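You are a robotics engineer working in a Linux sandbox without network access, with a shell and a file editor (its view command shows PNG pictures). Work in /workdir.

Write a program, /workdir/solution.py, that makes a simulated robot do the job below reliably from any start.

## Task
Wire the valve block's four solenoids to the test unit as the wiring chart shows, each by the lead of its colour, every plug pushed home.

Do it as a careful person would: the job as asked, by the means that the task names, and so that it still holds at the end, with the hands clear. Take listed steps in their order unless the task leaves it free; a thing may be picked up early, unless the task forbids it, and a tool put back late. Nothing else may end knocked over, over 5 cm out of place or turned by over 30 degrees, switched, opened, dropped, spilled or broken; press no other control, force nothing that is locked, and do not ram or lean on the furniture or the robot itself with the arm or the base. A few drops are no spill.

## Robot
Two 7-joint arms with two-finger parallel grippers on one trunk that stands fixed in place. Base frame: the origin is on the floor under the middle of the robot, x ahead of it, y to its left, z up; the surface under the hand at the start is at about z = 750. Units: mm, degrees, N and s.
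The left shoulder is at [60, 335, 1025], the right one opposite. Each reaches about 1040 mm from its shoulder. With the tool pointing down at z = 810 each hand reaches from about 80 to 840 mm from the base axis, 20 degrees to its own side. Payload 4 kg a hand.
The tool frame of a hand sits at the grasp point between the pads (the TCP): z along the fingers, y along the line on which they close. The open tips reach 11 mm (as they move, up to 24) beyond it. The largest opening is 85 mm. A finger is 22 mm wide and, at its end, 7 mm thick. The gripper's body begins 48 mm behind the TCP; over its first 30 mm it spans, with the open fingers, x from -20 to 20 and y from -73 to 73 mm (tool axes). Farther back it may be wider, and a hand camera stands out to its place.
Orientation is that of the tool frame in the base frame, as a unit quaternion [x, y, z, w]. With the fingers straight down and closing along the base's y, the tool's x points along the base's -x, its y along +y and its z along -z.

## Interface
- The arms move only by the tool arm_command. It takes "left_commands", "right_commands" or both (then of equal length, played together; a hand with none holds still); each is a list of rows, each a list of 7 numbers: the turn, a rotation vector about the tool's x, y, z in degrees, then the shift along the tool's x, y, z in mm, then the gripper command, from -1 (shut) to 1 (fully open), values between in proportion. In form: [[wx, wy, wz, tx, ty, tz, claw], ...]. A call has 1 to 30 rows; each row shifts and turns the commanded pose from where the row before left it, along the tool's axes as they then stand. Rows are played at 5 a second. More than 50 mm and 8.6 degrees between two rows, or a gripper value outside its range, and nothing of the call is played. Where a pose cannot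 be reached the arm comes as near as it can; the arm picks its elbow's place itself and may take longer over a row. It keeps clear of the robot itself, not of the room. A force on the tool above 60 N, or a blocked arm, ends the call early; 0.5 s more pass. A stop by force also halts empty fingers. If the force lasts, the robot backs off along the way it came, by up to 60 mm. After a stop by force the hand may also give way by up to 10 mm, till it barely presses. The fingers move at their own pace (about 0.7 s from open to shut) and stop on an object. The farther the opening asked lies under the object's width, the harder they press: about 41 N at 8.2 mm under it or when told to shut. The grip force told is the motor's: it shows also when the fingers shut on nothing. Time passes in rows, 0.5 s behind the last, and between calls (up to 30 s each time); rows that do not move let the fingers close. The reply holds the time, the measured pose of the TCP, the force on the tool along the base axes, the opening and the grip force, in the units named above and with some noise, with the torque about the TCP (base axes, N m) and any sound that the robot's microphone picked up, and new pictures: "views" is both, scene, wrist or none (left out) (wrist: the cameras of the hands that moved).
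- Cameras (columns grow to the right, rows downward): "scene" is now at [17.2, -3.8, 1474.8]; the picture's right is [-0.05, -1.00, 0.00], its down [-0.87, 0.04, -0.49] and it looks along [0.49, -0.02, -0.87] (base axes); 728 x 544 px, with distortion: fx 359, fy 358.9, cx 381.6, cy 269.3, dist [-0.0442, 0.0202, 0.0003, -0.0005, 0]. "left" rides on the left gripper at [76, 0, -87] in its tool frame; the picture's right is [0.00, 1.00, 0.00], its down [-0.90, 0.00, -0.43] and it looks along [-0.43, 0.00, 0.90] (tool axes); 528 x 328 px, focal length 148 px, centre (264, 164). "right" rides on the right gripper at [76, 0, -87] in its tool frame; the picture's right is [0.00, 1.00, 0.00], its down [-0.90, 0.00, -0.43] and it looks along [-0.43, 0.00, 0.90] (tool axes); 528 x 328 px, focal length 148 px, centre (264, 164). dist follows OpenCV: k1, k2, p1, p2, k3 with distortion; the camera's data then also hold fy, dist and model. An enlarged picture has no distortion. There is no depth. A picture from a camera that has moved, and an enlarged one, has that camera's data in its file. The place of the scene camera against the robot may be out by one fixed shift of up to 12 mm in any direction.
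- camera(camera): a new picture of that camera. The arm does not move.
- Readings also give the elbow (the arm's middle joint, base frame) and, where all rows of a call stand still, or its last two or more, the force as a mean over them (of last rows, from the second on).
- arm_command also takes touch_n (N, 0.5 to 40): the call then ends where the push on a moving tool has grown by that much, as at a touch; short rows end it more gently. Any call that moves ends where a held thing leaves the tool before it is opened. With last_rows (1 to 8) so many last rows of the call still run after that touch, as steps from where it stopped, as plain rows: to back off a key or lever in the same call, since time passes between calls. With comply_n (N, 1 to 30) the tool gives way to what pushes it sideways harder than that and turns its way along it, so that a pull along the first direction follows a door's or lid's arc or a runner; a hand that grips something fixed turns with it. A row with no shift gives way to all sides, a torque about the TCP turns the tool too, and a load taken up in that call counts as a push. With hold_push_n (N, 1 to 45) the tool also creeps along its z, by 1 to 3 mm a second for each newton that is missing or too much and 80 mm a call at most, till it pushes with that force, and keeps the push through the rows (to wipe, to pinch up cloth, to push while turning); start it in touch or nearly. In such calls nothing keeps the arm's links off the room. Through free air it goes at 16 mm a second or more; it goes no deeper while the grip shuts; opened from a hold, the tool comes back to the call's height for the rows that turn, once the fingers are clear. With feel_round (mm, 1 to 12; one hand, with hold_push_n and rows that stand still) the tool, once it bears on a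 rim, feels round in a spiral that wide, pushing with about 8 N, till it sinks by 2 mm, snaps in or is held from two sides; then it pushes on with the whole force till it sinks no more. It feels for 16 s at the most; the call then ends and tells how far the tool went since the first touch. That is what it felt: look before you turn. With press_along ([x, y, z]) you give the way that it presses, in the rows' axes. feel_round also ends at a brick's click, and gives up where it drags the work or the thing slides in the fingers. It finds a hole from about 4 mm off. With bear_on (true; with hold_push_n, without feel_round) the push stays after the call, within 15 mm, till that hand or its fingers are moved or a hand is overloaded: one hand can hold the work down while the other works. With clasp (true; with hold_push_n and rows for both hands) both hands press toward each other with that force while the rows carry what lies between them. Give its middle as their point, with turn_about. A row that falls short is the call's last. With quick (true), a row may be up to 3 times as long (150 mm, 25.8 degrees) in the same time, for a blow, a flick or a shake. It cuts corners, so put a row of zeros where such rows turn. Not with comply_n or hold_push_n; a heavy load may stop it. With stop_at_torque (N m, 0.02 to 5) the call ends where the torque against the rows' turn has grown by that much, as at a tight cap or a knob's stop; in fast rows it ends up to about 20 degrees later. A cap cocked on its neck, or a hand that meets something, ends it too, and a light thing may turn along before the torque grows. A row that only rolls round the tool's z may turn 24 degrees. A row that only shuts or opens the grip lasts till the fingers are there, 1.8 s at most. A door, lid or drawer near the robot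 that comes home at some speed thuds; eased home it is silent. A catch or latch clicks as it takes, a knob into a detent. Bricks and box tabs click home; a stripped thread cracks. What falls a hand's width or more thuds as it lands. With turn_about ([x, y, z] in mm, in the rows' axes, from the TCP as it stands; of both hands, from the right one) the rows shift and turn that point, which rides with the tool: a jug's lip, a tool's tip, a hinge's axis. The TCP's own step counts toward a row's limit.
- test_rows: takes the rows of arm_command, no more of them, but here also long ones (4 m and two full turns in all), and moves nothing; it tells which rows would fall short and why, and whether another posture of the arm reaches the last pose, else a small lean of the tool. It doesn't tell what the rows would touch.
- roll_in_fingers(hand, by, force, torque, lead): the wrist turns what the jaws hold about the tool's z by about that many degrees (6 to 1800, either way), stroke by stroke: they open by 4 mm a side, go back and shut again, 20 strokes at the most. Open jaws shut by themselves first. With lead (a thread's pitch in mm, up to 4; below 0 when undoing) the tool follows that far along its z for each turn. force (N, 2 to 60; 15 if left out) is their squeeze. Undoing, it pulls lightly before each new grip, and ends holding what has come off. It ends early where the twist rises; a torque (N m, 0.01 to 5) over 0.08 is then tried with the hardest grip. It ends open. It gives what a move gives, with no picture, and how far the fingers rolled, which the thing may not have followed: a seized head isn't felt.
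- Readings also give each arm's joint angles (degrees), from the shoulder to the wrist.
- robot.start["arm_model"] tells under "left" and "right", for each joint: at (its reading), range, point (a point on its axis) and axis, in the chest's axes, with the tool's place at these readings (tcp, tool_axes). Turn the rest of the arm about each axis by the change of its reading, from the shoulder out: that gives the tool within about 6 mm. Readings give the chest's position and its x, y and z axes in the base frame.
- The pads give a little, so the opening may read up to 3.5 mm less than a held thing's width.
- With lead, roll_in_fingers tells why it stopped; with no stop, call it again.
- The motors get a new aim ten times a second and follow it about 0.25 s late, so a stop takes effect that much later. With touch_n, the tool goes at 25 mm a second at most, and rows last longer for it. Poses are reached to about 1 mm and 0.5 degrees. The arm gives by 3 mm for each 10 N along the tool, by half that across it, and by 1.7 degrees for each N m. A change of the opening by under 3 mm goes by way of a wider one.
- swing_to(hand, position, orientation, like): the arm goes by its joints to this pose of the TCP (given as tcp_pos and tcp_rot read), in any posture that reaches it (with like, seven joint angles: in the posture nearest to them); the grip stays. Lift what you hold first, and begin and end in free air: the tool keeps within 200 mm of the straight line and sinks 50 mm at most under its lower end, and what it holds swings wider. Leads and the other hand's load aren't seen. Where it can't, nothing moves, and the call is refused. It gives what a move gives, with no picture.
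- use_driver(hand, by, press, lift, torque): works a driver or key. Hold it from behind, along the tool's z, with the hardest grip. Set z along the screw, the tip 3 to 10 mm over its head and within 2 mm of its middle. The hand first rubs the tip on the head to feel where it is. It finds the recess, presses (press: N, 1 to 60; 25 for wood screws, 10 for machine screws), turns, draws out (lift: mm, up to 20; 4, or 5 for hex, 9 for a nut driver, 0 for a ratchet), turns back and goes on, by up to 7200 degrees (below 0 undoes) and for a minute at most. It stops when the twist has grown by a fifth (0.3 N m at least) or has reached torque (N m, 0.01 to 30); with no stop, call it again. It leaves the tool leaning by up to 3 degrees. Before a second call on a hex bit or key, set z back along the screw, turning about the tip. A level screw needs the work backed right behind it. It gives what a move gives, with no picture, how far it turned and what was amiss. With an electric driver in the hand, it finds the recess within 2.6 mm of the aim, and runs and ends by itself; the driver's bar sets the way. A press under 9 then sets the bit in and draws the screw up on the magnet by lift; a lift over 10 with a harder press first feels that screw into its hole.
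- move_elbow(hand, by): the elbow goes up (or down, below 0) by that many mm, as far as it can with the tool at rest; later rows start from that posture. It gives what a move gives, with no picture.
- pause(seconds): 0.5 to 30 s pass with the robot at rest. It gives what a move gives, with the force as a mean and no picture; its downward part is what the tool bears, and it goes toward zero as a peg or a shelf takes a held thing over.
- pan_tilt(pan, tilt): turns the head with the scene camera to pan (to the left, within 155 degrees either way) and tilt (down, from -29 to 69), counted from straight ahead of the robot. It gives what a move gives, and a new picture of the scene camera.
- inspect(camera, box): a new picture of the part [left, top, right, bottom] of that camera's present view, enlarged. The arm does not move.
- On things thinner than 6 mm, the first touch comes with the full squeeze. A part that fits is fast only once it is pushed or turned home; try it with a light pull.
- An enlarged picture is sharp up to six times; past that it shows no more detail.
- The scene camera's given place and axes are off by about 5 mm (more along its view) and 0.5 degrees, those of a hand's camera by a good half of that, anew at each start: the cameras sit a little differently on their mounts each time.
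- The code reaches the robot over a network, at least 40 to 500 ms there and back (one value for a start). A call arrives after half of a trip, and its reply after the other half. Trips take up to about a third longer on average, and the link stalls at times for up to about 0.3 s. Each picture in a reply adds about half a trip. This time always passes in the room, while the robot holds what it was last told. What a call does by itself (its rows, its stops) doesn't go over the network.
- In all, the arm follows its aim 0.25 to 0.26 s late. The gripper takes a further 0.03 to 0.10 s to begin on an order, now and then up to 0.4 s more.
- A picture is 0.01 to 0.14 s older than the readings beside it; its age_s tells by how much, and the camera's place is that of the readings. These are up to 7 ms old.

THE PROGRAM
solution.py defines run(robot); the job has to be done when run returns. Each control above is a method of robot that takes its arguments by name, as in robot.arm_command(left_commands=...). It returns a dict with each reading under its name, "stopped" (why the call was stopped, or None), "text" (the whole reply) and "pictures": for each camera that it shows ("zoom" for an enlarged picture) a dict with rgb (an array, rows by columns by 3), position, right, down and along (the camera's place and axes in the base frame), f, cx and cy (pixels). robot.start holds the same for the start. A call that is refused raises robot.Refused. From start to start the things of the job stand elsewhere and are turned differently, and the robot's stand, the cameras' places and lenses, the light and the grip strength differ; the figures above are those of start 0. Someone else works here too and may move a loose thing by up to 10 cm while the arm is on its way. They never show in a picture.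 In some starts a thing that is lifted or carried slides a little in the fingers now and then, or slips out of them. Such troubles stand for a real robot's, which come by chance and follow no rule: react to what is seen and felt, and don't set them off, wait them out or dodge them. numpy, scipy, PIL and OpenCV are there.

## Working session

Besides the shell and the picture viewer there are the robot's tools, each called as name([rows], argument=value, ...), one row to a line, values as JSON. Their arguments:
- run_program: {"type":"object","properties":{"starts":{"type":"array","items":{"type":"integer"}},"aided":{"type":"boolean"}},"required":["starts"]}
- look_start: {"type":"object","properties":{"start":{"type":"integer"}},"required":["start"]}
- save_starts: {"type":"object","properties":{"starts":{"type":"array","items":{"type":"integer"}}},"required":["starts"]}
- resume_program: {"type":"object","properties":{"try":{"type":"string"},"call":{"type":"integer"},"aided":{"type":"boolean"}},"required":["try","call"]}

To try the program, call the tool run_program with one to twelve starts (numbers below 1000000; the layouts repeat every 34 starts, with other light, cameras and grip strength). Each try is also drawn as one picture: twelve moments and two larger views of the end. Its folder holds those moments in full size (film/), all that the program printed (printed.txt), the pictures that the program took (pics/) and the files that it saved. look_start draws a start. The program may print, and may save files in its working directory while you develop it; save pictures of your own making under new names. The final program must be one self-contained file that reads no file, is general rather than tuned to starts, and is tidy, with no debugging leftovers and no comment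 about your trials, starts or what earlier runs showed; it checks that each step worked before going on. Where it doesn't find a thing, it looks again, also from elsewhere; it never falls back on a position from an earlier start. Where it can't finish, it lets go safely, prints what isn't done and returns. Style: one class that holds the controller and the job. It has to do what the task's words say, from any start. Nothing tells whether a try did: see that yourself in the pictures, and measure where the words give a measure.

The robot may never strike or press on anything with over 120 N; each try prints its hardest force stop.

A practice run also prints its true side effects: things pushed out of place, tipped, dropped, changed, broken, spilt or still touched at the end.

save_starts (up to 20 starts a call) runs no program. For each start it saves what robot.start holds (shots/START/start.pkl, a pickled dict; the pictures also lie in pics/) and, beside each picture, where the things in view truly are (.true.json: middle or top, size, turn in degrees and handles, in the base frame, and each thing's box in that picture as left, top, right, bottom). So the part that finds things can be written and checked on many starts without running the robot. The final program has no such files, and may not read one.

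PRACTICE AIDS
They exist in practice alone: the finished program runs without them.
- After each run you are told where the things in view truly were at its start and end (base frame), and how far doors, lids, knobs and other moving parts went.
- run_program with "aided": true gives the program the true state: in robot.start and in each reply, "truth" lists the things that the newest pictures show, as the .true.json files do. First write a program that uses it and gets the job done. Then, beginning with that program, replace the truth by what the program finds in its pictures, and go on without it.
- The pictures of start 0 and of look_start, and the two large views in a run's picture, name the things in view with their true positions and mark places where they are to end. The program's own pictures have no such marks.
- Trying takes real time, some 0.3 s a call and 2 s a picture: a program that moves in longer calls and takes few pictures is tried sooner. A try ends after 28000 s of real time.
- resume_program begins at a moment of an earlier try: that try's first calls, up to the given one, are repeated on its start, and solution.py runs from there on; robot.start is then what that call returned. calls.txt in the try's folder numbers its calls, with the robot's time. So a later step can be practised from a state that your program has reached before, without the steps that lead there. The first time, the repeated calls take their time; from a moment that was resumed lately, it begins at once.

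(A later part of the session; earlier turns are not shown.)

run_program(starts=[0,1,2,3,4,5,6,7,8,9])

```text
start 0: the program ran to its end; ended at 22 s after 26 calls; force stops 0; side effects: none; picture: runs/005_start0/film.png
truly, at the start (base frame, mm): red lead middle [328.0, 11.0, 753.0]; red plug middle [368.0, 255.0, 758.0], turned -10.0 degrees; red plug middle [285.0, -232.0, 758.0], turned 175.0 degrees; yellow lead middle [289.0, -21.0, 754.0]; yellow plug middle [238.0, 221.0, 758.0], turned 14.0 degrees; yellow plug middle [350.0, -261.0, 758.0], turned -168.0 degrees; blue lead middle [516.0, 46.0, 753.0]; blue plug middle [540.0, 293.0, 758.0], turned -3.0 degrees; blue plug middle [474.0, -197.0, 758.0], turned 177.0 degrees; white lead middle [484.0, 62.0, 754.0]; white plug middle [464.0, 309.0, 758.0], turned 7.0 degrees; white plug middle [514.0, -184.0, 758.0], turned -172.0 degrees; needle bearing middle [435.0, 410.0, 760.0], turned -90.0 degrees; planet pinion middle [500.0, 400.0, 760.0], turned -90.0 degrees; pinion washer middle [375.0, 410.0, 762.0], turned -90.0 degrees; pin cap middle [320.0, 410.0, 755.0], turned -90.0 degrees
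truly, at the end (base frame, mm): red lead middle [328.0, 11.0, 753.0]; red plug middle [368.0, 255.0, 758.0], turned -10.0 degrees; red plug middle [285.0, -232.0, 758.0], turned 175.0 degrees; yellow lead middle [289.0, -21.0, 754.0]; yellow plug middle [238.0, 221.0, 758.0], turned 14.0 degrees; yellow plug middle [350.0, -261.0, 758.0], turned -168.0 degrees; blue lead middle [516.0, 46.0, 753.0]; blue plug middle [540.0, 293.0, 758.0], turned -3.0 degrees; blue plug middle [474.0, -197.0, 758.0], turned 177.0 degrees; white lead middle [484.0, 62.0, 754.0]; white plug middle [464.0, 309.0, 758.0], turned 7.0 degrees; white plug middle [514.0, -184.0, 758.0], turned -172.0 degrees; wiring chart middle [761.0, -4.0, 883.0], turned -92.0 degrees; apply piston middle [495.0, -523.0, 757.0], turned -90.0 degrees; planet pinion middle [500.0, 400.0, 760.0], turned -90.0 degrees; splined hub middle [370.0, -540.0, 774.0], turned -90.0 degrees
move {'left': array([ 400,  420, 1080]), 'right': array([ 400, -440, 1080])} None [([398.6, 420.2, 1080.3], [0.4, 0.2, -0.5]), ([400.1, -440.1, 1079.5], [-0.5, 0.2, 0.4])]
U [536.44037909  76.73397931 792.        ]
move {'left': array([457.3,  76.7, 897.4]), 'right': array([ 457.3, -226.3,  902.4])} None [([458.2, 78.6, 896.4], [-0.3, 0.5, -0.2]), ([457.0, -227.2, 901.4], [-0.6, -0.7, 0.4])]
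[10.7, 30.2, -45.2, 115.1, 64.5, 44.8, 82.1] [-15.2, 19.2, -44.6, 128.5, 61.5, 27.1, 101.4]
move {'left': array([485.5,  47.3, 887.9]), 'right': array([ 485.5, -255.7,  892.9])} None [([484.2, 45.8, 888.1], [-0.1, 0.2, 0.9]), ([485.0, -255.5, 893.6], [-0.2, -0.4, 0.7])]
[22.1, 39.5, -38.8, 95.7, 53.3, 62.0, 65.8] [-47.2, 40.4, -74.7, 122.1, 63.5, 37.1, 144.8]
move {'left': array([503.2,  76.7, 909.5]), 'right': array([ 503.2, -226.3,  914.5])} None [([503.8, 76.3, 910.3], [-0.1, -0.6, -0.8]), ([504.8, -226.3, 914.6], [0.7, -0.5, -0.3])]
[-0.3, 43.6, -55.5, 88.9, 42.7, 65.5, 115.7] [-25.3, 40.7, -64.3, 99.7, 44.4, 63.0, 126.8]
move {'left': array([485.5, 106.1, 887.9]), 'right': array([ 485.5, -196.9,  892.9])} None [([486.4, 107.5, 887.5], [-0.3, 0.7, 0.2]), ([485.8, -197.0, 893.2], [0.4, -1.1, -0.2])]
[-14.7, 37.1, -60.6, 115.6, 64.5, 36.9, 125.0] [3.5, 28.2, -36.9, 113.5, 53.9, 47.5, 75.1]
move {'left': array([492. ,  76.7, 863.5]), 'right': array([ 492. , -226.3,  868.5])} None [([491.8, 76.4, 864.2], [-0.4, -0.2, 0.3]), ([491.0, -226.5, 867.7], [-0.5, 1.1, -0.2])]
[23.1, 31.4, -25.3, 115.2, 69.4, 33.8, 77.8] [-3.6, 24.7, -30.0, 128.6, 83.6, 21.9, 80.8]

start 1: the program ran to its end; ended at 23 s after 26 calls; force stops 0; side effects: none; picture: runs/005_start1/film.png
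truly, at the start (base frame, mm): red lead middle [303.0, 73.0, 753.0]; red plug middle [286.0, 319.0, 758.0], turned 7.0 degrees; red plug middle [315.0, -171.0, 758.0], turned 175.0 degrees; yellow lead middle [319.0, -12.0, 754.0]; yellow plug middle [355.0, 233.0, 758.0], turned -9.0 degrees; yellow plug middle [277.0, -256.0, 758.0], turned 174.0 degrees; blue lead middle [444.0, -151.0, 754.0]; blue plug middle [478.0, 93.0, 758.0], turned -10.0 degrees; blue plug middle [426.0, -398.0, 758.0], turned 175.0 degrees; white lead middle [470.0, -61.0, 753.0]; white plug middle [475.0, 187.0, 758.0], turned -1.0 degrees; white plug middle [467.0, -309.0, 758.0], turned 179.0 degrees; planet pinion middle [500.0, 400.0, 760.0], turned -90.0 degrees; needle bearing middle [435.0, 410.0, 760.0], turned -90.0 degrees; pinion washer middle [375.0, 410.0, 762.0], turned -90.0 degrees; planet pinion middle [500.0, 470.0, 760.0], turned -90.0 degrees
truly, at the end (base frame, mm): red lead middle [303.0, 73.0, 753.0]; red plug middle [286.0, 319.0, 758.0], turned 7.0 degrees; red plug middle [315.0, -171.0, 758.0], turned 175.0 degrees; yellow lead middle [319.0, -12.0, 754.0]; yellow plug middle [355.0, 233.0, 758.0], turned -9.0 degrees; yellow plug middle [277.0, -256.0, 758.0], turned 174.0 degrees; blue lead middle [444.0, -151.0, 754.0]; blue plug middle [478.0, 93.0, 758.0], turned -10.0 degrees; blue plug middle [426.0, -398.0, 758.0], turned 175.0 degrees; white lead middle [470.0, -61.0, 753.0]; white plug middle [475.0, 187.0, 758.0], turned -1.0 degrees; white plug middle [467.0, -309.0, 758.0], turned 179.0 degrees; wiring chart middle [774.0, -70.0, 883.0], turned -95.0 degrees; planet pinion middle [500.0, 400.0, 760.0], turned -90.0 degrees; apply piston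 middle [495.0, -523.0, 757.0], turned -90.0 degrees; needle bearing middle [435.0, 410.0, 760.0], turned -90.0 degrees
move {'left': array([ 400,  420, 1080]), 'right': array([ 400, -440, 1080])} None [([399.7, 421.6, 1079.2], [-0.9, 0.8, -0.4]), ([400.6, -438.6, 1079.2], [-0.4, 0.6, 0.1])]
U [532.50278695  90.12749077 792.        ]
move {'left': array([453.3,  90.1, 897.4]), 'right': array([ 453.3, -212.9,  902.4])} None [([452.6, 89.7, 897.7], [0.1, 0.0, 0.6]), ([450.9, -215.7, 903.2], [-0.4, 0.3, 0.0])]
[8.9, 28.8, -45.8, 117.3, 64.8, 43.4, 81.9] [-20.2, 22.3, -55.3, 128.4, 66.6, 33.2, 94.6]
move {'left': array([481.6,  60.7, 887.9]), 'right': array([ 481.6, -242.3,  892.9])} None [([479.9, 59.5, 888.0], [-1.0, -0.3, -0.4]), ([482.4, -240.7, 891.9], [0.0, 0.7, 0.2])]
[20.6, 38.1, -39.1, 98.5, 53.8, 60.8, 65.1] [-45.7, 44.2, -79.0, 122.6, 69.4, 42.1, 137.0]
move {'left': array([499.2,  90.1, 909.5]), 'right': array([ 499.2, -212.9,  914.5])} None [([502.3, 90.0, 909.5], [0.4, -0.5, -0.2]), ([500.4, -212.9, 914.1], [0.4, -0.3, -0.4])]
[-2.0, 42.9, -55.8, 90.6, 42.7, 64.8, 116.2] [-25.2, 43.7, -69.2, 99.6, 48.1, 66.1, 122.2]
move {'left': array([481.6, 119.5, 887.9]), 'right': array([ 481.6, -183.5,  892.9])} None [([480.9, 119.4, 888.7], [-0.7, 0.6, 0.7]), ([482.2, -183.6, 891.8], [-1.2, -0.4, 1.3])]
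[-17.1, 36.2, -61.3, 117.3, 64.2, 35.8, 125.6] [0.9, 30.9, -44.1, 112.6, 57.2, 51.7, 70.5]
move {'left': array([488. ,  90.1, 863.5]), 'right': array([ 488. , -212.9,  868.5])} None [([488.6, 90.9, 863.4], [0.0, -0.5, -0.1]), ([487.4, -213.6, 869.7], [0.5, -0.4, 0.6])]
[21.8, 30.3, -24.6, 117.8, 71.8, 31.7, 76.5] [-9.1, 27.6, -41.7, 128.7, 87.0, 29.7, 75.8]

start 2: the program ran to its end; ended at 36 s after 26 calls; force stops 0; side effects: none; picture: runs/005_start2/film.png
truly, at the start (base frame, mm): red lead middle [468.0, -264.0, 755.0]; red plug middle [513.0, -21.0, 758.0], turned -8.0 degrees; red plug middle [417.0, -507.0, 758.0], turned 170.0 degrees; yellow lead middle [483.0, -51.0, 755.0]; yellow plug middle [530.0, 192.0, 758.0], turned -10.0 degrees; yellow plug middle [425.0, -291.0, 758.0], turned 170.0 degrees; blue lead middle [483.0, -109.0, 754.0]; blue plug middle [427.0, 130.0, 758.0], turned 12.0 degrees; blue plug middle [533.0, -350.0, 758.0], turned -168.0 degrees; white lead middle [484.0, -144.0, 756.0]; white plug middle [481.0, 103.0, 758.0], turned 4.0 degrees; white plug middle [480.0, -391.0, 758.0], turned -179.0 degrees; pinion washer middle [425.0, 310.0, 762.0], turned -90.0 degrees; needle bearing middle [485.0, 310.0, 760.0], turned -90.0 degrees; planet pinion middle [550.0, 300.0, 760.0], turned -90.0 degrees; pin cap middle [370.0, 310.0, 755.0], turned -90.0 degrees
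truly, at the end (base frame, mm): red lead middle [468.0, -264.0, 755.0]; red plug middle [513.0, -21.0, 758.0], turned -8.0 degrees; red plug middle [417.0, -507.0, 758.0], turned 170.0 degrees; yellow lead middle [483.0, -51.0, 755.0]; yellow plug middle [530.0, 192.0, 758.0], turned -10.0 degrees; yellow plug middle [425.0, -291.0, 758.0], turned 170.0 degrees; blue lead middle [483.0, -109.0, 754.0]; blue plug middle [427.0, 130.0, 758.0], turned 12.0 degrees; blue plug middle [533.0, -350.0, 758.0], turned -168.0 degrees; white lead middle [484.0, -144.0, 756.0]; white plug middle [481.0, 103.0, 758.0], turned 4.0 degrees; white plug middle [480.0, -391.0, 758.0], turned -179.0 degrees; wiring chart middle [821.0, -152.0, 883.0], turned -94.0 degrees; planet pinion middle [550.0, 300.0, 760.0], turned -90.0 degrees; apply piston middle [545.0, -623.0, 757.0], turned -90.0 degrees; needle bearing middle [485.0, 310.0, 760.0], turned -90.0 degrees
move {'left': array([ 400,  420, 1080]), 'right': array([ 400, -440, 1080])} None [([399.7, 419.0, 1080.8], [-0.8, -0.5, 0.0]), ([400.5, -439.3, 1080.1], [-0.2, -0.5, 0.1])]
U [582.28451988  -9.4977039  792.        ]
move {'left': array([503.1,  -9.5, 897.4]), 'right': array([ 503.1, -312.5,  902.4])} None [([503.5, -7.2, 895.8], [0.1, -0.5, -0.9]), ([501.7, -312.3, 903.1], [-0.2, -0.8, 0.6])]
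[20.4, 39.5, -42.7, 97.6, 62.0, 53.0, 87.2] [-42.6, 29.2, -61.7, 123.8, 67.4, 32.3, 113.7]
move {'left': array([531.3, -38.9, 887.9]), 'right': array([ 531.3, -341.9,  892.9])} None [([531.7, -40.1, 888.2], [0.6, -0.6, 0.9]), ([531.2, -342.0, 892.9], [-0.2, 0.9, -0.2])]
[30.9, 49.1, -35.8, 74.5, 52.4, 70.7, 71.8] [-58.2, 55.9, -84.5, 112.9, 67.9, 52.2, 157.3]
move {'left': array([549. ,  -9.5, 909.5]), 'right': array([ 549. , -312.5,  914.5])} None [([548.9, -10.1, 908.8], [0.4, 0.0, -0.2]), ([549.2, -313.5, 914.0], [0.0, -0.3, 0.4])]
[13.0, 52.3, -52.2, 68.7, 44.6, 74.4, 116.6] [-36.8, 49.6, -72.6, 93.6, 53.0, 71.0, 134.6]
move {'left': array([531.3,  19.9, 887.9]), 'right': array([ 531.3, -283.1,  892.9])} None [([531.0, 21.0, 888.1], [-0.2, -0.9, 0.1]), ([531.4, -283.0, 892.5], [0.6, 0.4, -0.4])]
[-0.2, 44.0, -56.0, 100.1, 62.5, 44.4, 125.7] [-20.0, 34.1, -51.3, 111.6, 62.6, 49.9, 82.3]
move {'left': array([537.8,  -9.5, 863.5]), 'right': array([ 537.8, -312.5,  868.5])} None [([539.2, -10.0, 864.3], [-0.9, -0.1, 0.2]), ([537.6, -312.5, 868.6], [-1.2, 0.4, -0.5])]
[25.8, 41.6, -31.1, 97.1, 65.5, 44.9, 84.8] [-33.7, 34.2, -51.0, 123.5, 86.2, 28.4, 97.1]

start 3: the program ran to its end; ended at 22 s after 26 calls; force stops 0; side effects: none; picture: runs/005_start3/film.png
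truly, at the start (base frame, mm): red lead middle [265.0, -62.0, 753.0]; red plug middle [282.0, 185.0, 758.0], turned -4.0 degrees; red plug middle [247.0, -309.0, 758.0], turned 176.0 degrees; yellow lead middle [418.0, -160.0, 754.0]; yellow plug middle [367.0, 73.0, 758.0], turned 0.0 degrees; yellow plug middle [475.0, -393.0, 758.0], turned -177.0 degrees; blue lead middle [506.0, -54.0, 753.0]; blue plug middle [505.0, 194.0, 758.0], turned 0.0 degrees; blue plug middle [507.0, -302.0, 758.0], turned -180.0 degrees; white lead middle [421.0, -91.0, 753.0]; white plug middle [457.0, 155.0, 758.0], turned -8.0 degrees; white plug middle [386.0, -336.0, 758.0], turned 179.0 degrees
truly, at the end (base frame, mm): red lead middle [265.0, -62.0, 753.0]; red plug middle [282.0, 185.0, 758.0], turned -4.0 degrees; red plug middle [247.0, -309.0, 758.0], turned 176.0 degrees; yellow lead middle [418.0, -160.0, 754.0]; yellow plug middle [367.0, 73.0, 758.0], turned 0.0 degrees; yellow plug middle [475.0, -393.0, 758.0], turned -177.0 degrees; blue lead middle [506.0, -54.0, 753.0]; blue plug middle [505.0, 194.0, 758.0], turned 0.0 degrees; blue plug middle [507.0, -302.0, 758.0], turned -180.0 degrees; white lead middle [421.0, -91.0, 753.0]; white plug middle [457.0, 155.0, 758.0], turned -8.0 degrees; white plug middle [386.0, -336.0, 758.0], turned 179.0 degrees; wiring chart middle [790.0, -62.0, 883.0], turned -90.0 degrees; planet pinion middle [500.0, 400.0, 760.0], turned -90.0 degrees; needle bearing middle [435.0, 410.0, 760.0], turned -90.0 degrees; pinion washer middle [375.0, 410.0, 762.0], turned -90.0 degrees
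move {'left': array([ 400,  420, 1080]), 'right': array([ 400, -440, 1080])} None [([400.6, 419.7, 1079.6], [0.6, 0.4, 1.2]), ([399.5, -440.8, 1079.1], [-0.7, 0.2, 0.1])]
U [600.60776253 120.08887467 792.        ]
move {'left': array([521.4, 120.1, 897.4]), 'right': array([ 521.4, -182.9,  902.4])} None [([519.7, 121.7, 895.3], [-0.1, -0.4, 0.1]), ([520.9, -181.6, 901.3], [-0.3, 0.3, 0.3])]
[2.7, 31.6, -42.1, 111.4, 63.4, 40.3, 94.2] [-14.0, 32.4, -54.0, 115.4, 67.7, 41.7, 96.9]
move {'left': array([549.7,  90.7, 887.9]), 'right': array([ 549.7, -212.3,  892.9])} None [([549.8, 89.9, 887.8], [0.6, -0.9, 0.4]), ([550.7, -213.9, 894.3], [0.7, 0.7, 0.8])]
[15.8, 40.7, -35.5, 91.7, 52.9, 59.3, 76.2] [-37.0, 51.9, -78.1, 109.9, 70.7, 50.6, 140.2]
move {'left': array([567.3, 120.1, 909.5]), 'right': array([ 567.3, -182.9,  914.5])} None [([567.5, 119.8, 909.5], [0.6, -0.3, 0.0]), ([567.7, -182.8, 914.3], [-0.5, 0.4, -0.3])]
[-3.9, 46.5, -52.1, 80.9, 41.4, 67.4, 126.9] [-17.3, 51.3, -68.1, 85.1, 52.6, 73.5, 124.2]
move {'left': array([549.7, 149.5, 887.9]), 'right': array([ 549.7, -153.5,  892.9])} None [([550.0, 150.1, 888.3], [0.0, -0.1, -0.8]), ([550.1, -152.7, 893.2], [0.4, 0.5, 0.1])]
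[-20.1, 40.7, -58.1, 107.7, 58.4, 37.5, 141.6] [-1.5, 42.9, -53.3, 98.2, 63.6, 64.0, 72.8]
move {'left': array([556.1, 120.1, 863.5]), 'right': array([ 556.1, -182.9,  868.5])} None [([556.4, 119.4, 863.9], [-0.6, -0.3, 0.0]), ([555.3, -183.2, 868.3], [0.1, 0.4, 0.0])]
[17.4, 32.8, -18.7, 110.3, 62.7, 27.2, 94.0] [-14.5, 41.0, -55.3, 115.3, 84.7, 43.9, 85.3]

start 4: the program ran to its end; ended at 34 s after 26 calls; force stops 0; side effects: none; picture: runs/005_start4/film.png
truly, at the start (base frame, mm): red lead middle [346.0, -228.0, 753.0]; red plug middle [359.0, 20.0, 758.0], turned -3.0 degrees; red plug middle [334.0, -476.0, 758.0], turned 177.0 degrees; yellow lead middle [521.0, -35.0, 753.0]; yellow plug middle [486.0, 211.0, 758.0], turned 8.0 degrees; yellow plug middle [556.0, -280.0, 758.0], turned -172.0 degrees; blue lead middle [420.0, -152.0, 753.0]; blue plug middle [411.0, 95.0, 758.0], turned 2.0 degrees; blue plug middle [429.0, -400.0, 758.0], turned -178.0 degrees; white lead middle [492.0, -102.0, 754.0]; white plug middle [537.0, 130.0, 758.0], turned -17.0 degrees; white plug middle [533.0, -340.0, 758.0], turned -163.0 degrees; wiring chart middle [810.0, -40.0, 883.0], turned -81.0 degrees; planet pinion middle [550.0, 300.0, 760.0], turned -90.0 degrees; needle bearing middle [485.0, 310.0, 760.0], turned -90.0 degrees; pinion washer middle [425.0, 310.0, 762.0], turned -90.0 degrees
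truly, at the end (base frame, mm): red lead middle [346.0, -228.0, 753.0]; red plug middle [359.0, 20.0, 758.0], turned -3.0 degrees; red plug middle [334.0, -476.0, 758.0], turned 177.0 degrees; yellow lead middle [521.0, -35.0, 753.0]; yellow plug middle [486.0, 211.0, 758.0], turned 8.0 degrees; yellow plug middle [556.0, -280.0, 758.0], turned -172.0 degrees; blue lead middle [420.0, -152.0, 753.0]; blue plug middle [411.0, 95.0, 758.0], turned 2.0 degrees; blue plug middle [429.0, -400.0, 758.0], turned -178.0 degrees; white lead middle [492.0, -102.0, 754.0]; white plug middle [537.0, 130.0, 758.0], turned -17.0 degrees; white plug middle [533.0, -340.0, 758.0], turned -163.0 degrees; wiring chart middle [810.0, -40.0, 883.0], turned -81.0 degrees; planet pinion middle [550.0, 300.0, 760.0], turned -90.0 degrees; apply piston middle [545.0, -623.0, 757.0], turned -90.0 degrees; needle bearing middle [485.0, 310.0, 760.0], turned -90.0 degrees
move {'left': array([ 400,  420, 1080]), 'right': array([ 400, -440, 1080])} None [([399.7, 422.5, 1080.1], [-1.1, 0.7, -0.7]), ([399.7, -441.3, 1079.9], [-0.3, -0.7, 0.0])]
U [598.70982114  -5.88877671 792.        ]
move {'left': array([519.5,  -5.9, 897.4]), 'right': array([ 519.5, -308.9,  902.4])} None [([519.1, -8.2, 893.3], [-0.5, 0.1, -0.4]), ([518.5, -309.0, 902.6], [0.5, -0.6, 0.7])]
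[20.6, 40.6, -40.9, 95.4, 61.5, 52.4, 89.4] [51.4, 28.1, 65.2, 124.4, -63.4, 30.7, -122.0]
move {'left': array([547.8, -35.3, 887.9]), 'right': array([ 547.8, -338.3,  892.9])} None [([547.5, -34.9, 890.4], [-0.7, -0.1, 1.1]), ([547.8, -338.6, 893.0], [0.1, -0.8, -0.2])]
[30.3, 49.3, -34.4, 72.7, 51.2, 70.1, 74.8] [26.4, 31.5, 51.7, 112.9, -60.7, 47.7, -88.9]
move {'left': array([565.4,  -5.9, 909.5]), 'right': array([ 565.4, -308.9,  914.5])} None [([566.7, -6.4, 911.4], [-0.8, 0.7, -0.1]), ([564.8, -308.2, 913.2], [0.0, 0.1, 0.3])]
[13.5, 52.5, -49.3, 65.7, 42.7, 74.6, 120.0] [42.4, 46.8, 72.4, 93.3, -49.5, 71.1, -141.2]
move {'left': array([547.8,  23.5, 887.9]), 'right': array([ 547.8, -279.5,  892.9])} None [([547.3, 23.1, 888.6], [-0.8, 0.7, -0.3]), ([549.1, -280.2, 892.8], [-0.4, -0.3, -0.3])]
[0.1, 44.7, -54.5, 97.3, 60.4, 44.7, 129.7] [63.9, 52.5, 84.6, 111.2, -60.2, 51.7, -167.5]
move {'left': array([554.2,  -5.9, 863.5]), 'right': array([ 554.2, -308.9,  868.5])} None [([553.5, -4.4, 863.8], [-0.8, 0.3, 0.3]), ([553.2, -307.6, 867.0], [-0.5, 0.6, -0.5])]
[28.1, 40.9, -25.0, 95.8, 61.2, 41.4, 89.2] [36.5, 30.4, 45.3, 123.6, -80.3, 21.0, -107.0]

start 5: the program ran to its end; ended at 20 s after 26 calls; force stops 0; side effects: none; picture: runs/005_start5/film.png
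truly, at the start (base frame, mm): red lead middle [236.0, 8.0, 753.0]; red plug middle [238.0, 256.0, 758.0], turned 0.0 degrees; red plug middle [234.0, -240.0, 758.0], turned 180.0 degrees; yellow lead middle [315.0, -93.0, 753.0]; yellow plug middle [289.0, 154.0, 758.0], turned 6.0 degrees; yellow plug middle [342.0, -340.0, 758.0], turned -174.0 degrees; blue lead middle [358.0, -12.0, 753.0]; blue plug middle [332.0, 234.0, 758.0], turned 6.0 degrees; blue plug middle [384.0, -259.0, 758.0], turned -174.0 degrees; white lead middle [445.0, -149.0, 753.0]; white plug middle [431.0, 98.0, 758.0], turned 3.0 degrees; white plug middle [460.0, -397.0, 758.0], turned -177.0 degrees; splined hub middle [370.0, -590.0, 774.0], turned -90.0 degrees; apply piston middle [495.0, -573.0, 757.0], turned -90.0 degrees; planet pinion middle [500.0, 350.0, 760.0], turned -90.0 degrees; wiring chart middle [754.0, -75.0, 883.0], turned -88.0 degrees
truly, at the end (base frame, mm): red lead middle [236.0, 8.0, 753.0]; red plug middle [238.0, 256.0, 758.0], turned 0.0 degrees; red plug middle [234.0, -240.0, 758.0], turned 180.0 degrees; yellow lead middle [315.0, -93.0, 753.0]; yellow plug middle [289.0, 154.0, 758.0], turned 6.0 degrees; yellow plug middle [342.0, -340.0, 758.0], turned -174.0 degrees; blue lead middle [358.0, -12.0, 753.0]; blue plug middle [332.0, 234.0, 758.0], turned 6.0 degrees; blue plug middle [384.0, -259.0, 758.0], turned -174.0 degrees; white lead middle [445.0, -149.0, 753.0]; white plug middle [431.0, 98.0, 758.0], turned 3.0 degrees; white plug middle [460.0, -397.0, 758.0], turned -177.0 degrees; wiring chart middle [754.0, -75.0, 883.0], turned -88.0 degrees; planet pinion middle [500.0, 350.0, 760.0], turned -90.0 degrees; apply piston middle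 [495.0, -573.0, 757.0], turned -90.0 degrees; needle bearing middle [435.0, 360.0, 760.0], turned -90.0 degrees
move {'left': array([ 400,  420, 1080]), 'right': array([ 400, -440, 1080])} None [([399.4, 420.2, 1080.4], [1.1, -1.0, 1.0]), ([400.4, -439.6, 1080.2], [0.1, -0.4, 0.1])]
U [522.61173656  39.95872229 792.        ]
move {'left': array([443.4,  40. , 897.4]), 'right': array([ 443.4, -263. ,  902.4])} None [([441.8, 38.8, 896.3], [-0.7, 0.3, 0.2]), ([442.2, -263.7, 901.8], [0.0, 0.0, 0.0])]
[17.4, 31.9, -44.9, 112.1, 63.7, 48.5, 78.5] [131.8, -32.8, 97.0, 135.5, 78.3, 44.3, 90.4]
move {'left': array([471.7,  10.5, 887.9]), 'right': array([ 471.7, -292.5,  892.9])} None [([471.6, 11.3, 887.2], [-0.7, -0.2, 0.2]), ([471.7, -292.9, 892.4], [-0.1, -0.3, -0.7])]
[26.9, 41.3, -38.4, 92.3, 52.7, 64.6, 63.7] [120.8, -60.8, 81.8, 127.0, 76.2, 61.8, 138.0]
move {'left': array([489.3,  40. , 909.5]), 'right': array([ 489.3, -263. ,  914.5])} None [([490.4, 39.8, 910.5], [0.9, -0.3, -0.1]), ([489.3, -262.6, 915.3], [-0.2, -0.3, 0.1])]
[5.4, 44.4, -54.7, 86.8, 42.9, 66.8, 111.6] [139.7, -52.2, 93.2, 106.9, 58.7, 75.2, 117.5]
move {'left': array([471.7,  69.4, 887.9]), 'right': array([ 471.7, -233.6,  892.9])} None [([471.0, 69.5, 888.5], [0.6, 0.3, 0.0]), ([472.2, -233.4, 893.2], [-0.2, 0.2, -0.9])]
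[-6.7, 36.2, -57.8, 114.6, 64.2, 37.6, 119.4] [155.1, -38.3, 108.9, 121.5, 70.8, 61.5, 64.0]
move {'left': array([478.1,  40. , 863.5]), 'right': array([ 478.1, -263. ,  868.5])} None [([478.8, 40.3, 863.1], [-0.8, 0.0, -0.7]), ([477.3, -263.2, 868.6], [-0.2, -0.7, -0.2])]
[30.2, 32.6, -23.2, 112.7, 67.2, 35.8, 75.8] [139.6, -41.3, 105.4, 135.4, 95.2, 48.1, 79.1]

start 6: the program ran to its end; ended at 33 s after 26 calls; force stops 0; side effects: none; picture: runs/005_start6/film.png
truly, at the start (base frame, mm): red lead middle [452.0, -71.0, 753.0]; red plug middle [524.0, 167.0, 758.0], turned -8.0 degrees; red plug middle [385.0, -310.0, 758.0], turned 173.0 degrees; yellow lead middle [307.0, 80.0, 753.0]; yellow plug middle [332.0, 327.0, 758.0], turned -6.0 degrees; yellow plug middle [281.0, -166.0, 758.0], turned 174.0 degrees; blue lead middle [478.0, -39.0, 754.0]; blue plug middle [409.0, 198.0, 758.0], turned 18.0 degrees; blue plug middle [516.0, -281.0, 758.0], turned -168.0 degrees; white lead middle [508.0, 56.0, 753.0]; white plug middle [499.0, 303.0, 758.0], turned 2.0 degrees; white plug middle [519.0, -191.0, 758.0], turned -178.0 degrees; planet pinion middle [500.0, 500.0, 760.0], turned -90.0 degrees; needle bearing middle [435.0, 510.0, 760.0], turned -90.0 degrees; pinion washer middle [375.0, 510.0, 762.0], turned -90.0 degrees; pin cap middle [320.0, 510.0, 755.0], turned -90.0 degrees
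truly, at the end (base frame, mm): red lead middle [452.0, -71.0, 753.0]; red plug middle [524.0, 167.0, 758.0], turned -8.0 degrees; red plug middle [385.0, -310.0, 758.0], turned 173.0 degrees; yellow lead middle [307.0, 80.0, 753.0]; yellow plug middle [332.0, 327.0, 758.0], turned -6.0 degrees; yellow plug middle [281.0, -166.0, 758.0], turned 174.0 degrees; blue lead middle [478.0, -39.0, 754.0]; blue plug middle [409.0, 198.0, 758.0], turned 18.0 degrees; blue plug middle [516.0, -281.0, 758.0], turned -168.0 degrees; white lead middle [508.0, 56.0, 753.0]; white plug middle [499.0, 303.0, 758.0], turned 2.0 degrees; white plug middle [519.0, -191.0, 758.0], turned -178.0 degrees; wiring chart middle [755.0, 81.0, 883.0], turned -87.0 degrees; planet pinion middle [500.0, 500.0, 760.0], turned -90.0 degrees; needle bearing middle [435.0, 510.0, 760.0], turned -90.0 degrees; apply piston middle [495.0, -423.0, 757.0], turned -90.0 degrees
move {'left': array([ 400,  420, 1080]), 'right': array([ 400, -440, 1080])} None [([401.1, 421.3, 1080.7], [0.2, 0.0, 0.6]), ([399.9, -438.7, 1078.5], [-0.3, 0.2, -0.2])]
U [591.34448715 214.80889701 792.        ]
move {'left': array([512.2, 214.8, 897.4]), 'right': array([512.2, -88.2, 902.4])} None [([510.1, 214.3, 896.2], [0.2, -0.1, 0.6]), ([513.3, -89.5, 905.7], [-0.3, -0.4, -0.5])]
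[-14.6, 26.9, -45.5, 120.1, 64.3, 31.8, 102.3] [4.5, 33.4, -46.5, 108.1, 62.9, 45.8, 92.3]
move {'left': array([540.4, 185.4, 887.9]), 'right': array([ 540.4, -117.6,  892.9])} None [([541.9, 184.6, 888.0], [0.3, 0.1, 0.4]), ([537.9, -117.1, 889.9], [0.7, -0.7, -1.1])]
[2.7, 35.0, -37.7, 103.3, 55.0, 51.7, 79.3] [-16.6, 41.9, -60.9, 107.9, 62.8, 40.4, 133.6]
move {'left': array([558.1, 214.8, 909.5]), 'right': array([558.1, -88.2, 914.5])} None [([557.1, 214.4, 910.4], [0.3, -0.1, 0.3]), ([559.5, -88.0, 916.7], [0.3, 1.4, 0.4])]
[-18.4, 43.7, -56.7, 89.6, 42.6, 64.5, 132.2] [-0.8, 47.9, -54.8, 78.6, 43.5, 70.6, 122.7]
move {'left': array([540.4, 244.2, 887.9]), 'right': array([540.4, -58.8, 892.9])} None [([540.7, 245.0, 887.3], [-0.3, 0.6, 0.2]), ([540.4, -59.0, 893.1], [-0.4, -0.2, 0.2])]
[-38.0, 41.8, -65.1, 112.6, 58.6, 36.9, 151.9] [18.7, 42.2, -37.7, 88.7, 53.4, 63.1, 73.8]
move {'left': array([546.9, 214.8, 863.5]), 'right': array([546.9, -88.2, 868.5])} None [([546.5, 214.0, 864.3], [0.1, -0.3, -0.2]), ([546.2, -88.7, 867.7], [-0.5, -0.3, 0.6])]
[6.0, 28.0, -16.3, 119.6, 69.2, 17.0, 96.5] [9.1, 37.8, -38.5, 108.1, 72.8, 40.7, 84.6]

start 7: the program ran to its end; ended at 24 s after 26 calls; force stops 0; side effects: none; picture: runs/005_start7/film.png
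truly, at the start (base frame, mm): red lead middle [402.0, 27.0, 753.0]; red plug middle [379.0, 274.0, 758.0], turned 5.0 degrees; red plug middle [424.0, -220.0, 758.0], turned -175.0 degrees; yellow lead middle [312.0, -68.0, 753.0]; yellow plug middle [279.0, 178.0, 758.0], turned 8.0 degrees; yellow plug middle [346.0, -314.0, 758.0], turned -172.0 degrees; blue lead middle [393.0, -121.0, 753.0]; blue plug middle [401.0, 127.0, 758.0], turned 0.0 degrees; blue plug middle [385.0, -369.0, 758.0], turned 178.0 degrees; white lead middle [516.0, -120.0, 753.0]; white plug middle [507.0, 128.0, 758.0], turned 2.0 degrees; white plug middle [525.0, -368.0, 758.0], turned -178.0 degrees; planet pinion middle [500.0, 400.0, 760.0], turned -90.0 degrees; needle bearing middle [435.0, 410.0, 760.0], turned -90.0 degrees; pinion washer middle [375.0, 410.0, 762.0], turned -90.0 degrees; pin cap middle [320.0, 410.0, 755.0], turned -90.0 degrees
truly, at the end (base frame, mm): red lead middle [402.0, 27.0, 753.0]; red plug middle [379.0, 274.0, 758.0], turned 5.0 degrees; red plug middle [424.0, -220.0, 758.0], turned -175.0 degrees; yellow lead middle [312.0, -68.0, 753.0]; yellow plug middle [279.0, 178.0, 758.0], turned 8.0 degrees; yellow plug middle [346.0, -314.0, 758.0], turned -172.0 degrees; blue lead middle [393.0, -121.0, 753.0]; blue plug middle [401.0, 127.0, 758.0], turned 0.0 degrees; blue plug middle [385.0, -369.0, 758.0], turned 178.0 degrees; white lead middle [516.0, -120.0, 753.0]; white plug middle [507.0, 128.0, 758.0], turned 2.0 degrees; white plug middle [525.0, -368.0, 758.0], turned -178.0 degrees; planet pinion middle [500.0, 400.0, 760.0], turned -90.0 degrees; needle bearing middle [435.0, 410.0, 760.0], turned -90.0 degrees; pinion washer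 middle [375.0, 410.0, 762.0], turned -90.0 degrees; pin cap middle [320.0, 410.0, 755.0], turned -90.0 degrees
move {'left': array([ 400,  420, 1080]), 'right': array([ 400, -440, 1080])} None [([400.2, 422.0, 1081.6], [-0.8, 0.5, -0.6]), ([400.2, -440.6, 1080.6], [0.4, 0.6, 0.1])]
U [489.4182644  145.35531199 792.        ]
move {'left': array([410.2, 145.4, 897.4]), 'right': array([ 410.2, -157.6,  902.4])} None [([409.6, 144.3, 894.3], [0.6, -0.8, -0.2]), ([408.8, -157.8, 900.9], [-0.1, 0.0, 0.4])]
[9.3, 18.8, -37.5, 128.8, 61.4, 32.3, 84.1] [4.2, 17.7, -41.4, 129.7, 61.1, 32.8, 86.0]
move {'left': array([438.5, 115.9, 887.9]), 'right': array([ 438.5, -187.1,  892.9])} None [([437.3, 116.1, 888.2], [-0.6, 0.0, 0.7]), ([439.0, -187.0, 893.1], [0.4, -0.9, 0.4])]
[20.8, 28.9, -32.8, 112.1, 50.6, 51.2, 65.0] [-33.2, 30.6, -68.0, 127.8, 63.0, 30.1, 130.5]
move {'left': array([456.1, 145.4, 909.5]), 'right': array([ 456.1, -157.6,  914.5])} None [([457.2, 145.1, 909.4], [0.8, 0.5, 0.8]), ([456.1, -157.9, 914.4], [-0.8, -0.7, -0.8])]
[-10.6, 35.0, -56.3, 103.7, 38.9, 57.2, 118.2] [-15.1, 36.2, -61.4, 104.1, 41.0, 59.5, 117.7]
move {'left': array([438.5, 174.8, 887.9]), 'right': array([ 438.5, -128.2,  892.9])} None [([437.4, 175.5, 888.7], [0.2, 1.1, -0.3]), ([438.8, -128.1, 893.2], [-0.3, 0.2, 0.3])]
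[-26.5, 27.9, -60.9, 127.4, 59.6, 27.0, 131.6] [18.4, 27.5, -33.1, 113.0, 49.7, 50.4, 67.1]
move {'left': array([444.9, 145.4, 863.5]), 'right': array([ 444.9, -157.6,  868.5])} None [([445.8, 144.1, 863.0], [-0.1, -0.5, 0.1]), ([444.2, -158.1, 867.3], [-0.5, 0.7, 0.0])]
[24.0, 23.3, -17.2, 130.0, 80.7, 24.1, 66.8] [14.7, 23.2, -26.3, 130.5, 80.4, 26.8, 69.1]

start 8: the program ran to its end; ended at 28 s after 26 calls; force stops 0; side effects: none; picture: runs/005_start8/film.png
truly, at the start (base frame, mm): red lead middle [259.0, -4.0, 753.0]; red plug middle [270.0, 243.0, 758.0], turned -3.0 degrees; red plug middle [247.0, -252.0, 758.0], turned 177.0 degrees; yellow lead middle [389.0, 47.0, 754.0]; yellow plug middle [426.0, 292.0, 758.0], turned -9.0 degrees; yellow plug middle [349.0, -198.0, 758.0], turned 171.0 degrees; blue lead middle [379.0, -15.0, 753.0]; blue plug middle [355.0, 227.0, 758.0], turned -1.0 degrees; blue plug middle [397.0, -257.0, 758.0], turned 174.0 degrees; white lead middle [413.0, -93.0, 753.0]; white plug middle [426.0, 154.0, 758.0], turned -3.0 degrees; white plug middle [400.0, -341.0, 758.0], turned 178.0 degrees
truly, at the end (base frame, mm): red lead middle [259.0, -4.0, 753.0]; red plug middle [270.0, 243.0, 758.0], turned -3.0 degrees; red plug middle [247.0, -252.0, 758.0], turned 177.0 degrees; yellow lead middle [389.0, 47.0, 754.0]; yellow plug middle [426.0, 292.0, 758.0], turned -9.0 degrees; yellow plug middle [349.0, -198.0, 758.0], turned 171.0 degrees; blue lead middle [379.0, -15.0, 753.0]; blue plug middle [355.0, 227.0, 758.0], turned -1.0 degrees; blue plug middle [397.0, -257.0, 758.0], turned 174.0 degrees; white lead middle [413.0, -93.0, 753.0]; white plug middle [426.0, 154.0, 758.0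], turned -3.0 degrees; white plug middle [400.0, -341.0, 758.0], turned 178.0 degrees; wiring chart middle [773.0, -25.0, 883.0], turned -94.0 degrees; planet pinion middle [500.0, 400.0, 760.0], turned -90.0 degrees; apply piston middle [495.0, -523.0, 757.0], turned -90.0 degrees; needle bearing middle [435.0, 410.0, 760.0], turned -90.0 degrees
move {'left': array([ 400,  420, 1080]), 'right': array([ 400, -440, 1080])} None [([399.8, 419.9, 1082.1], [1.1, -0.6, -0.6]), ([399.1, -438.2, 1080.7], [1.1, -0.3, -0.2])]
U [534.58237202  89.47997474 792.        ]
move {'left': array([455.4,  89.5, 897.4]), 'right': array([ 455.4, -213.5,  902.4])} None [([455.6, 90.0, 893.9], [0.2, -0.4, -0.3]), ([457.1, -216.1, 899.0], [0.2, 0.5, -0.4])]
[8.8, 29.3, -45.4, 117.1, 65.3, 43.1, 81.8] [-17.0, 22.0, -50.4, 127.9, 66.1, 31.1, 95.3]
move {'left': array([483.6,  60.1, 887.9]), 'right': array([ 483.6, -242.9,  892.9])} None [([483.4, 59.0, 888.1], [0.3, 0.0, -0.1]), ([482.6, -243.6, 895.1], [-0.2, 0.4, -0.6])]
[20.6, 38.5, -39.1, 97.8, 53.8, 61.1, 65.7] [-46.1, 42.9, -78.3, 122.0, 66.8, 41.4, 140.1]
move {'left': array([501.3,  89.5, 909.5]), 'right': array([ 501.3, -213.5,  914.5])} None [([502.4, 90.0, 909.4], [0.7, 0.9, -0.7]), ([500.5, -212.6, 913.5], [-0.5, 0.0, 0.1])]
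[-2.5, 43.0, -56.1, 90.5, 42.5, 64.7, 116.5] [-24.4, 42.6, -67.3, 99.9, 47.4, 64.8, 122.4]
move {'left': array([483.6, 118.9, 887.9]), 'right': array([ 483.6, -184.1,  892.9])} None [([482.7, 119.5, 888.5], [-0.2, -0.4, 0.2]), ([485.1, -184.1, 892.5], [0.0, -0.5, 0.1])]
[-16.4, 36.2, -60.9, 117.0, 64.7, 36.3, 125.1] [1.7, 30.6, -42.6, 112.4, 56.7, 51.0, 71.5]
move {'left': array([490.1,  89.5, 863.5]), 'right': array([ 490.1, -213.5,  868.5])} None [([491.9, 90.0, 864.2], [0.3, -0.3, -0.6]), ([489.6, -213.4, 868.8], [0.0, -0.3, 0.2])]
[21.1, 30.5, -25.3, 117.1, 71.0, 32.1, 77.7] [-8.3, 27.3, -39.9, 128.3, 86.2, 28.3, 76.8]

start 9: the program ran to its end; ended at 21 s after 26 calls; force stops 0; side effects: none; picture: runs/005_start9/film.png
truly, at the start (base frame, mm): red lead middle [368.0, -41.0, 753.0]; red plug middle [321.0, 202.0, 758.0], turned 12.0 degrees; red plug middle [409.0, -284.0, 758.0], turned -174.0 degrees; yellow lead middle [360.0, 109.0, 753.0]; yellow plug middle [328.0, 356.0, 758.0], turned 10.0 degrees; yellow plug middle [383.0, -138.0, 758.0], turned -178.0 degrees; blue lead middle [518.0, 128.0, 753.0]; blue plug middle [482.0, 374.0, 758.0], turned 8.0 degrees; blue plug middle [553.0, -117.0, 758.0], turned -172.0 degrees; white lead middle [506.0, -7.0, 753.0]; white plug middle [480.0, 240.0, 758.0], turned 6.0 degrees; white plug middle [533.0, -253.0, 758.0], turned -174.0 degrees; pinion washer middle [425.0, 510.0, 762.0], turned -90.0 degrees; pin cap middle [370.0, 510.0, 755.0], turned -90.0 degrees; needle bearing middle [485.0, 510.0, 760.0], turned -90.0 degrees
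truly, at the end (base frame, mm): red lead middle [368.0, -41.0, 753.0]; red plug middle [321.0, 202.0, 758.0], turned 12.0 degrees; red plug middle [409.0, -284.0, 758.0], turned -174.0 degrees; yellow lead middle [360.0, 109.0, 753.0]; yellow plug middle [328.0, 356.0, 758.0], turned 10.0 degrees; yellow plug middle [383.0, -138.0, 758.0], turned -178.0 degrees; blue lead middle [518.0, 128.0, 753.0]; blue plug middle [482.0, 374.0, 758.0], turned 8.0 degrees; blue plug middle [553.0, -117.0, 758.0], turned -172.0 degrees; white lead middle [506.0, -7.0, 753.0]; white plug middle [480.0, 240.0, 758.0], turned 6.0 degrees; white plug middle [533.0, -253.0, 758.0], turned -174.0 degrees; wiring chart middle [817.0, 97.0, 883.0], turned -88.0 degrees; planet pinion middle [550.0, 500.0, 760.0], turned -90.0 degrees; needle bearing middle [485.0, 510.0, 760.0], turned -90.0 degrees; apply piston middle [545.0, -423.0, 757.0], turned -90.0 degrees
move {'left': array([ 400,  420, 1080]), 'right': array([ 400, -440, 1080])} None [([399.9, 421.5, 1080.2], [-0.3, -0.1, 0.2]), ([400.4, -440.3, 1080.5], [0.3, 0.9, 0.4])]
U [576.08765704 199.09422992 792.        ]
move {'left': array([496.9, 199.1, 897.4]), 'right': array([ 496.9, -103.9,  902.4])} None [([495.6, 199.3, 894.5], [0.3, 0.5, 0.3]), ([498.0, -105.5, 900.2], [-1.5, -1.2, -0.6])]
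[148.7, -46.9, 97.7, 124.2, 83.0, 61.4, 85.5] [3.6, 31.7, -46.4, 111.9, 63.8, 44.3, 90.1]
move {'left': array([525.1, 169.7, 887.9]), 'right': array([ 525.1, -133.3,  892.9])} None [([524.6, 168.8, 888.1], [0.9, -0.7, 0.3]), ([524.0, -134.1, 893.1], [0.2, -0.6, 0.4])]
[166.3, -48.7, 109.2, 107.5, 74.0, 72.5, 64.4] [-21.9, 42.8, -66.8, 111.1, 66.3, 42.5, 130.9]
move {'left': array([542.8, 199.1, 909.5]), 'right': array([ 542.8, -103.9,  914.5])} None [([543.4, 197.9, 909.7], [-0.2, -0.2, -1.1]), ([543.1, -104.3, 914.0], [0.1, 0.1, 0.1])]
[153.0, -57.8, 96.0, 94.6, 63.0, 80.2, 115.7] [-4.9, 47.5, -59.5, 83.9, 46.5, 70.0, 119.5]
move {'left': array([525.1, 228.5, 887.9]), 'right': array([525.1, -74.5, 892.9])} None [([524.1, 229.2, 888.9], [-0.5, 0.1, 0.5]), ([525.4, -74.8, 893.5], [0.5, -1.0, -0.9])]
[135.3, -62.4, 86.8, 118.1, 80.0, 64.4, 133.0] [14.6, 41.2, -42.6, 93.3, 56.1, 63.2, 70.6]
move {'left': array([531.6, 199.1, 863.5]), 'right': array([ 531.6, -103.9,  868.5])} None [([533.0, 199.6, 863.5], [0.2, -0.1, -0.8]), ([530.1, -103.2, 868.4], [-0.5, -0.3, -0.4])]
[150.7, -57.1, 98.6, 123.8, 96.4, 67.2, 80.7] [4.2, 37.7, -44.3, 112.1, 77.2, 42.5, 80.7]
```

```bash
cd /workdir && cat > mont.py <<'EOF'
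import cv2, numpy as np, sys
def mont(ims, cols, out, labels=None, scale=1.0):
    ims=[cv2.imread(i) if isinstance(i,str) else i for i in ims]
    ims=[cv2.cvtColor(i,cv2.COLOR_GRAY2BGR) if i.ndim==2 else i for i in ims]
    H=max(i.shape[0] for i in ims); W=max(i.shape[1] for i in ims)
    rows=(len(ims)+cols-1)//cols
    M=np.zeros((rows*H,cols*W,3),np.uint8)
    for k,i in enumerate(ims):
        r,c=divmod(k,cols); M[r*H:r*H+i.shape[0],c*W:c*W+i.shape[1]]=i
        if labels: cv2.putText(M,str(labels[k]),(c*W+4,r*H+18),0,0.6,(0,255,255),2)
    if scale!=1: M=cv2.resize(M,None,fx=scale,fy=scale,interpolation=cv2.INTER_AREA)
    cv2.imwrite(out,M)
EOF
python3 -c "
from mont import *
mont([cv2.imread(f'runs/005_start{s}/{h}{i}.png')[::-1,::-1][70:260] for s in range(10) for h,i in (('left',4),('right',4),('right',1))],3,'v/a.png')
mont([cv2.imread(f'runs/005_start{s}/bench.png')[120:440] for s in (2,3,4,6,7,9)],2,'v/b.png',labels=(2,3,4,6,7,9))
"
```

```text
(no output)
```

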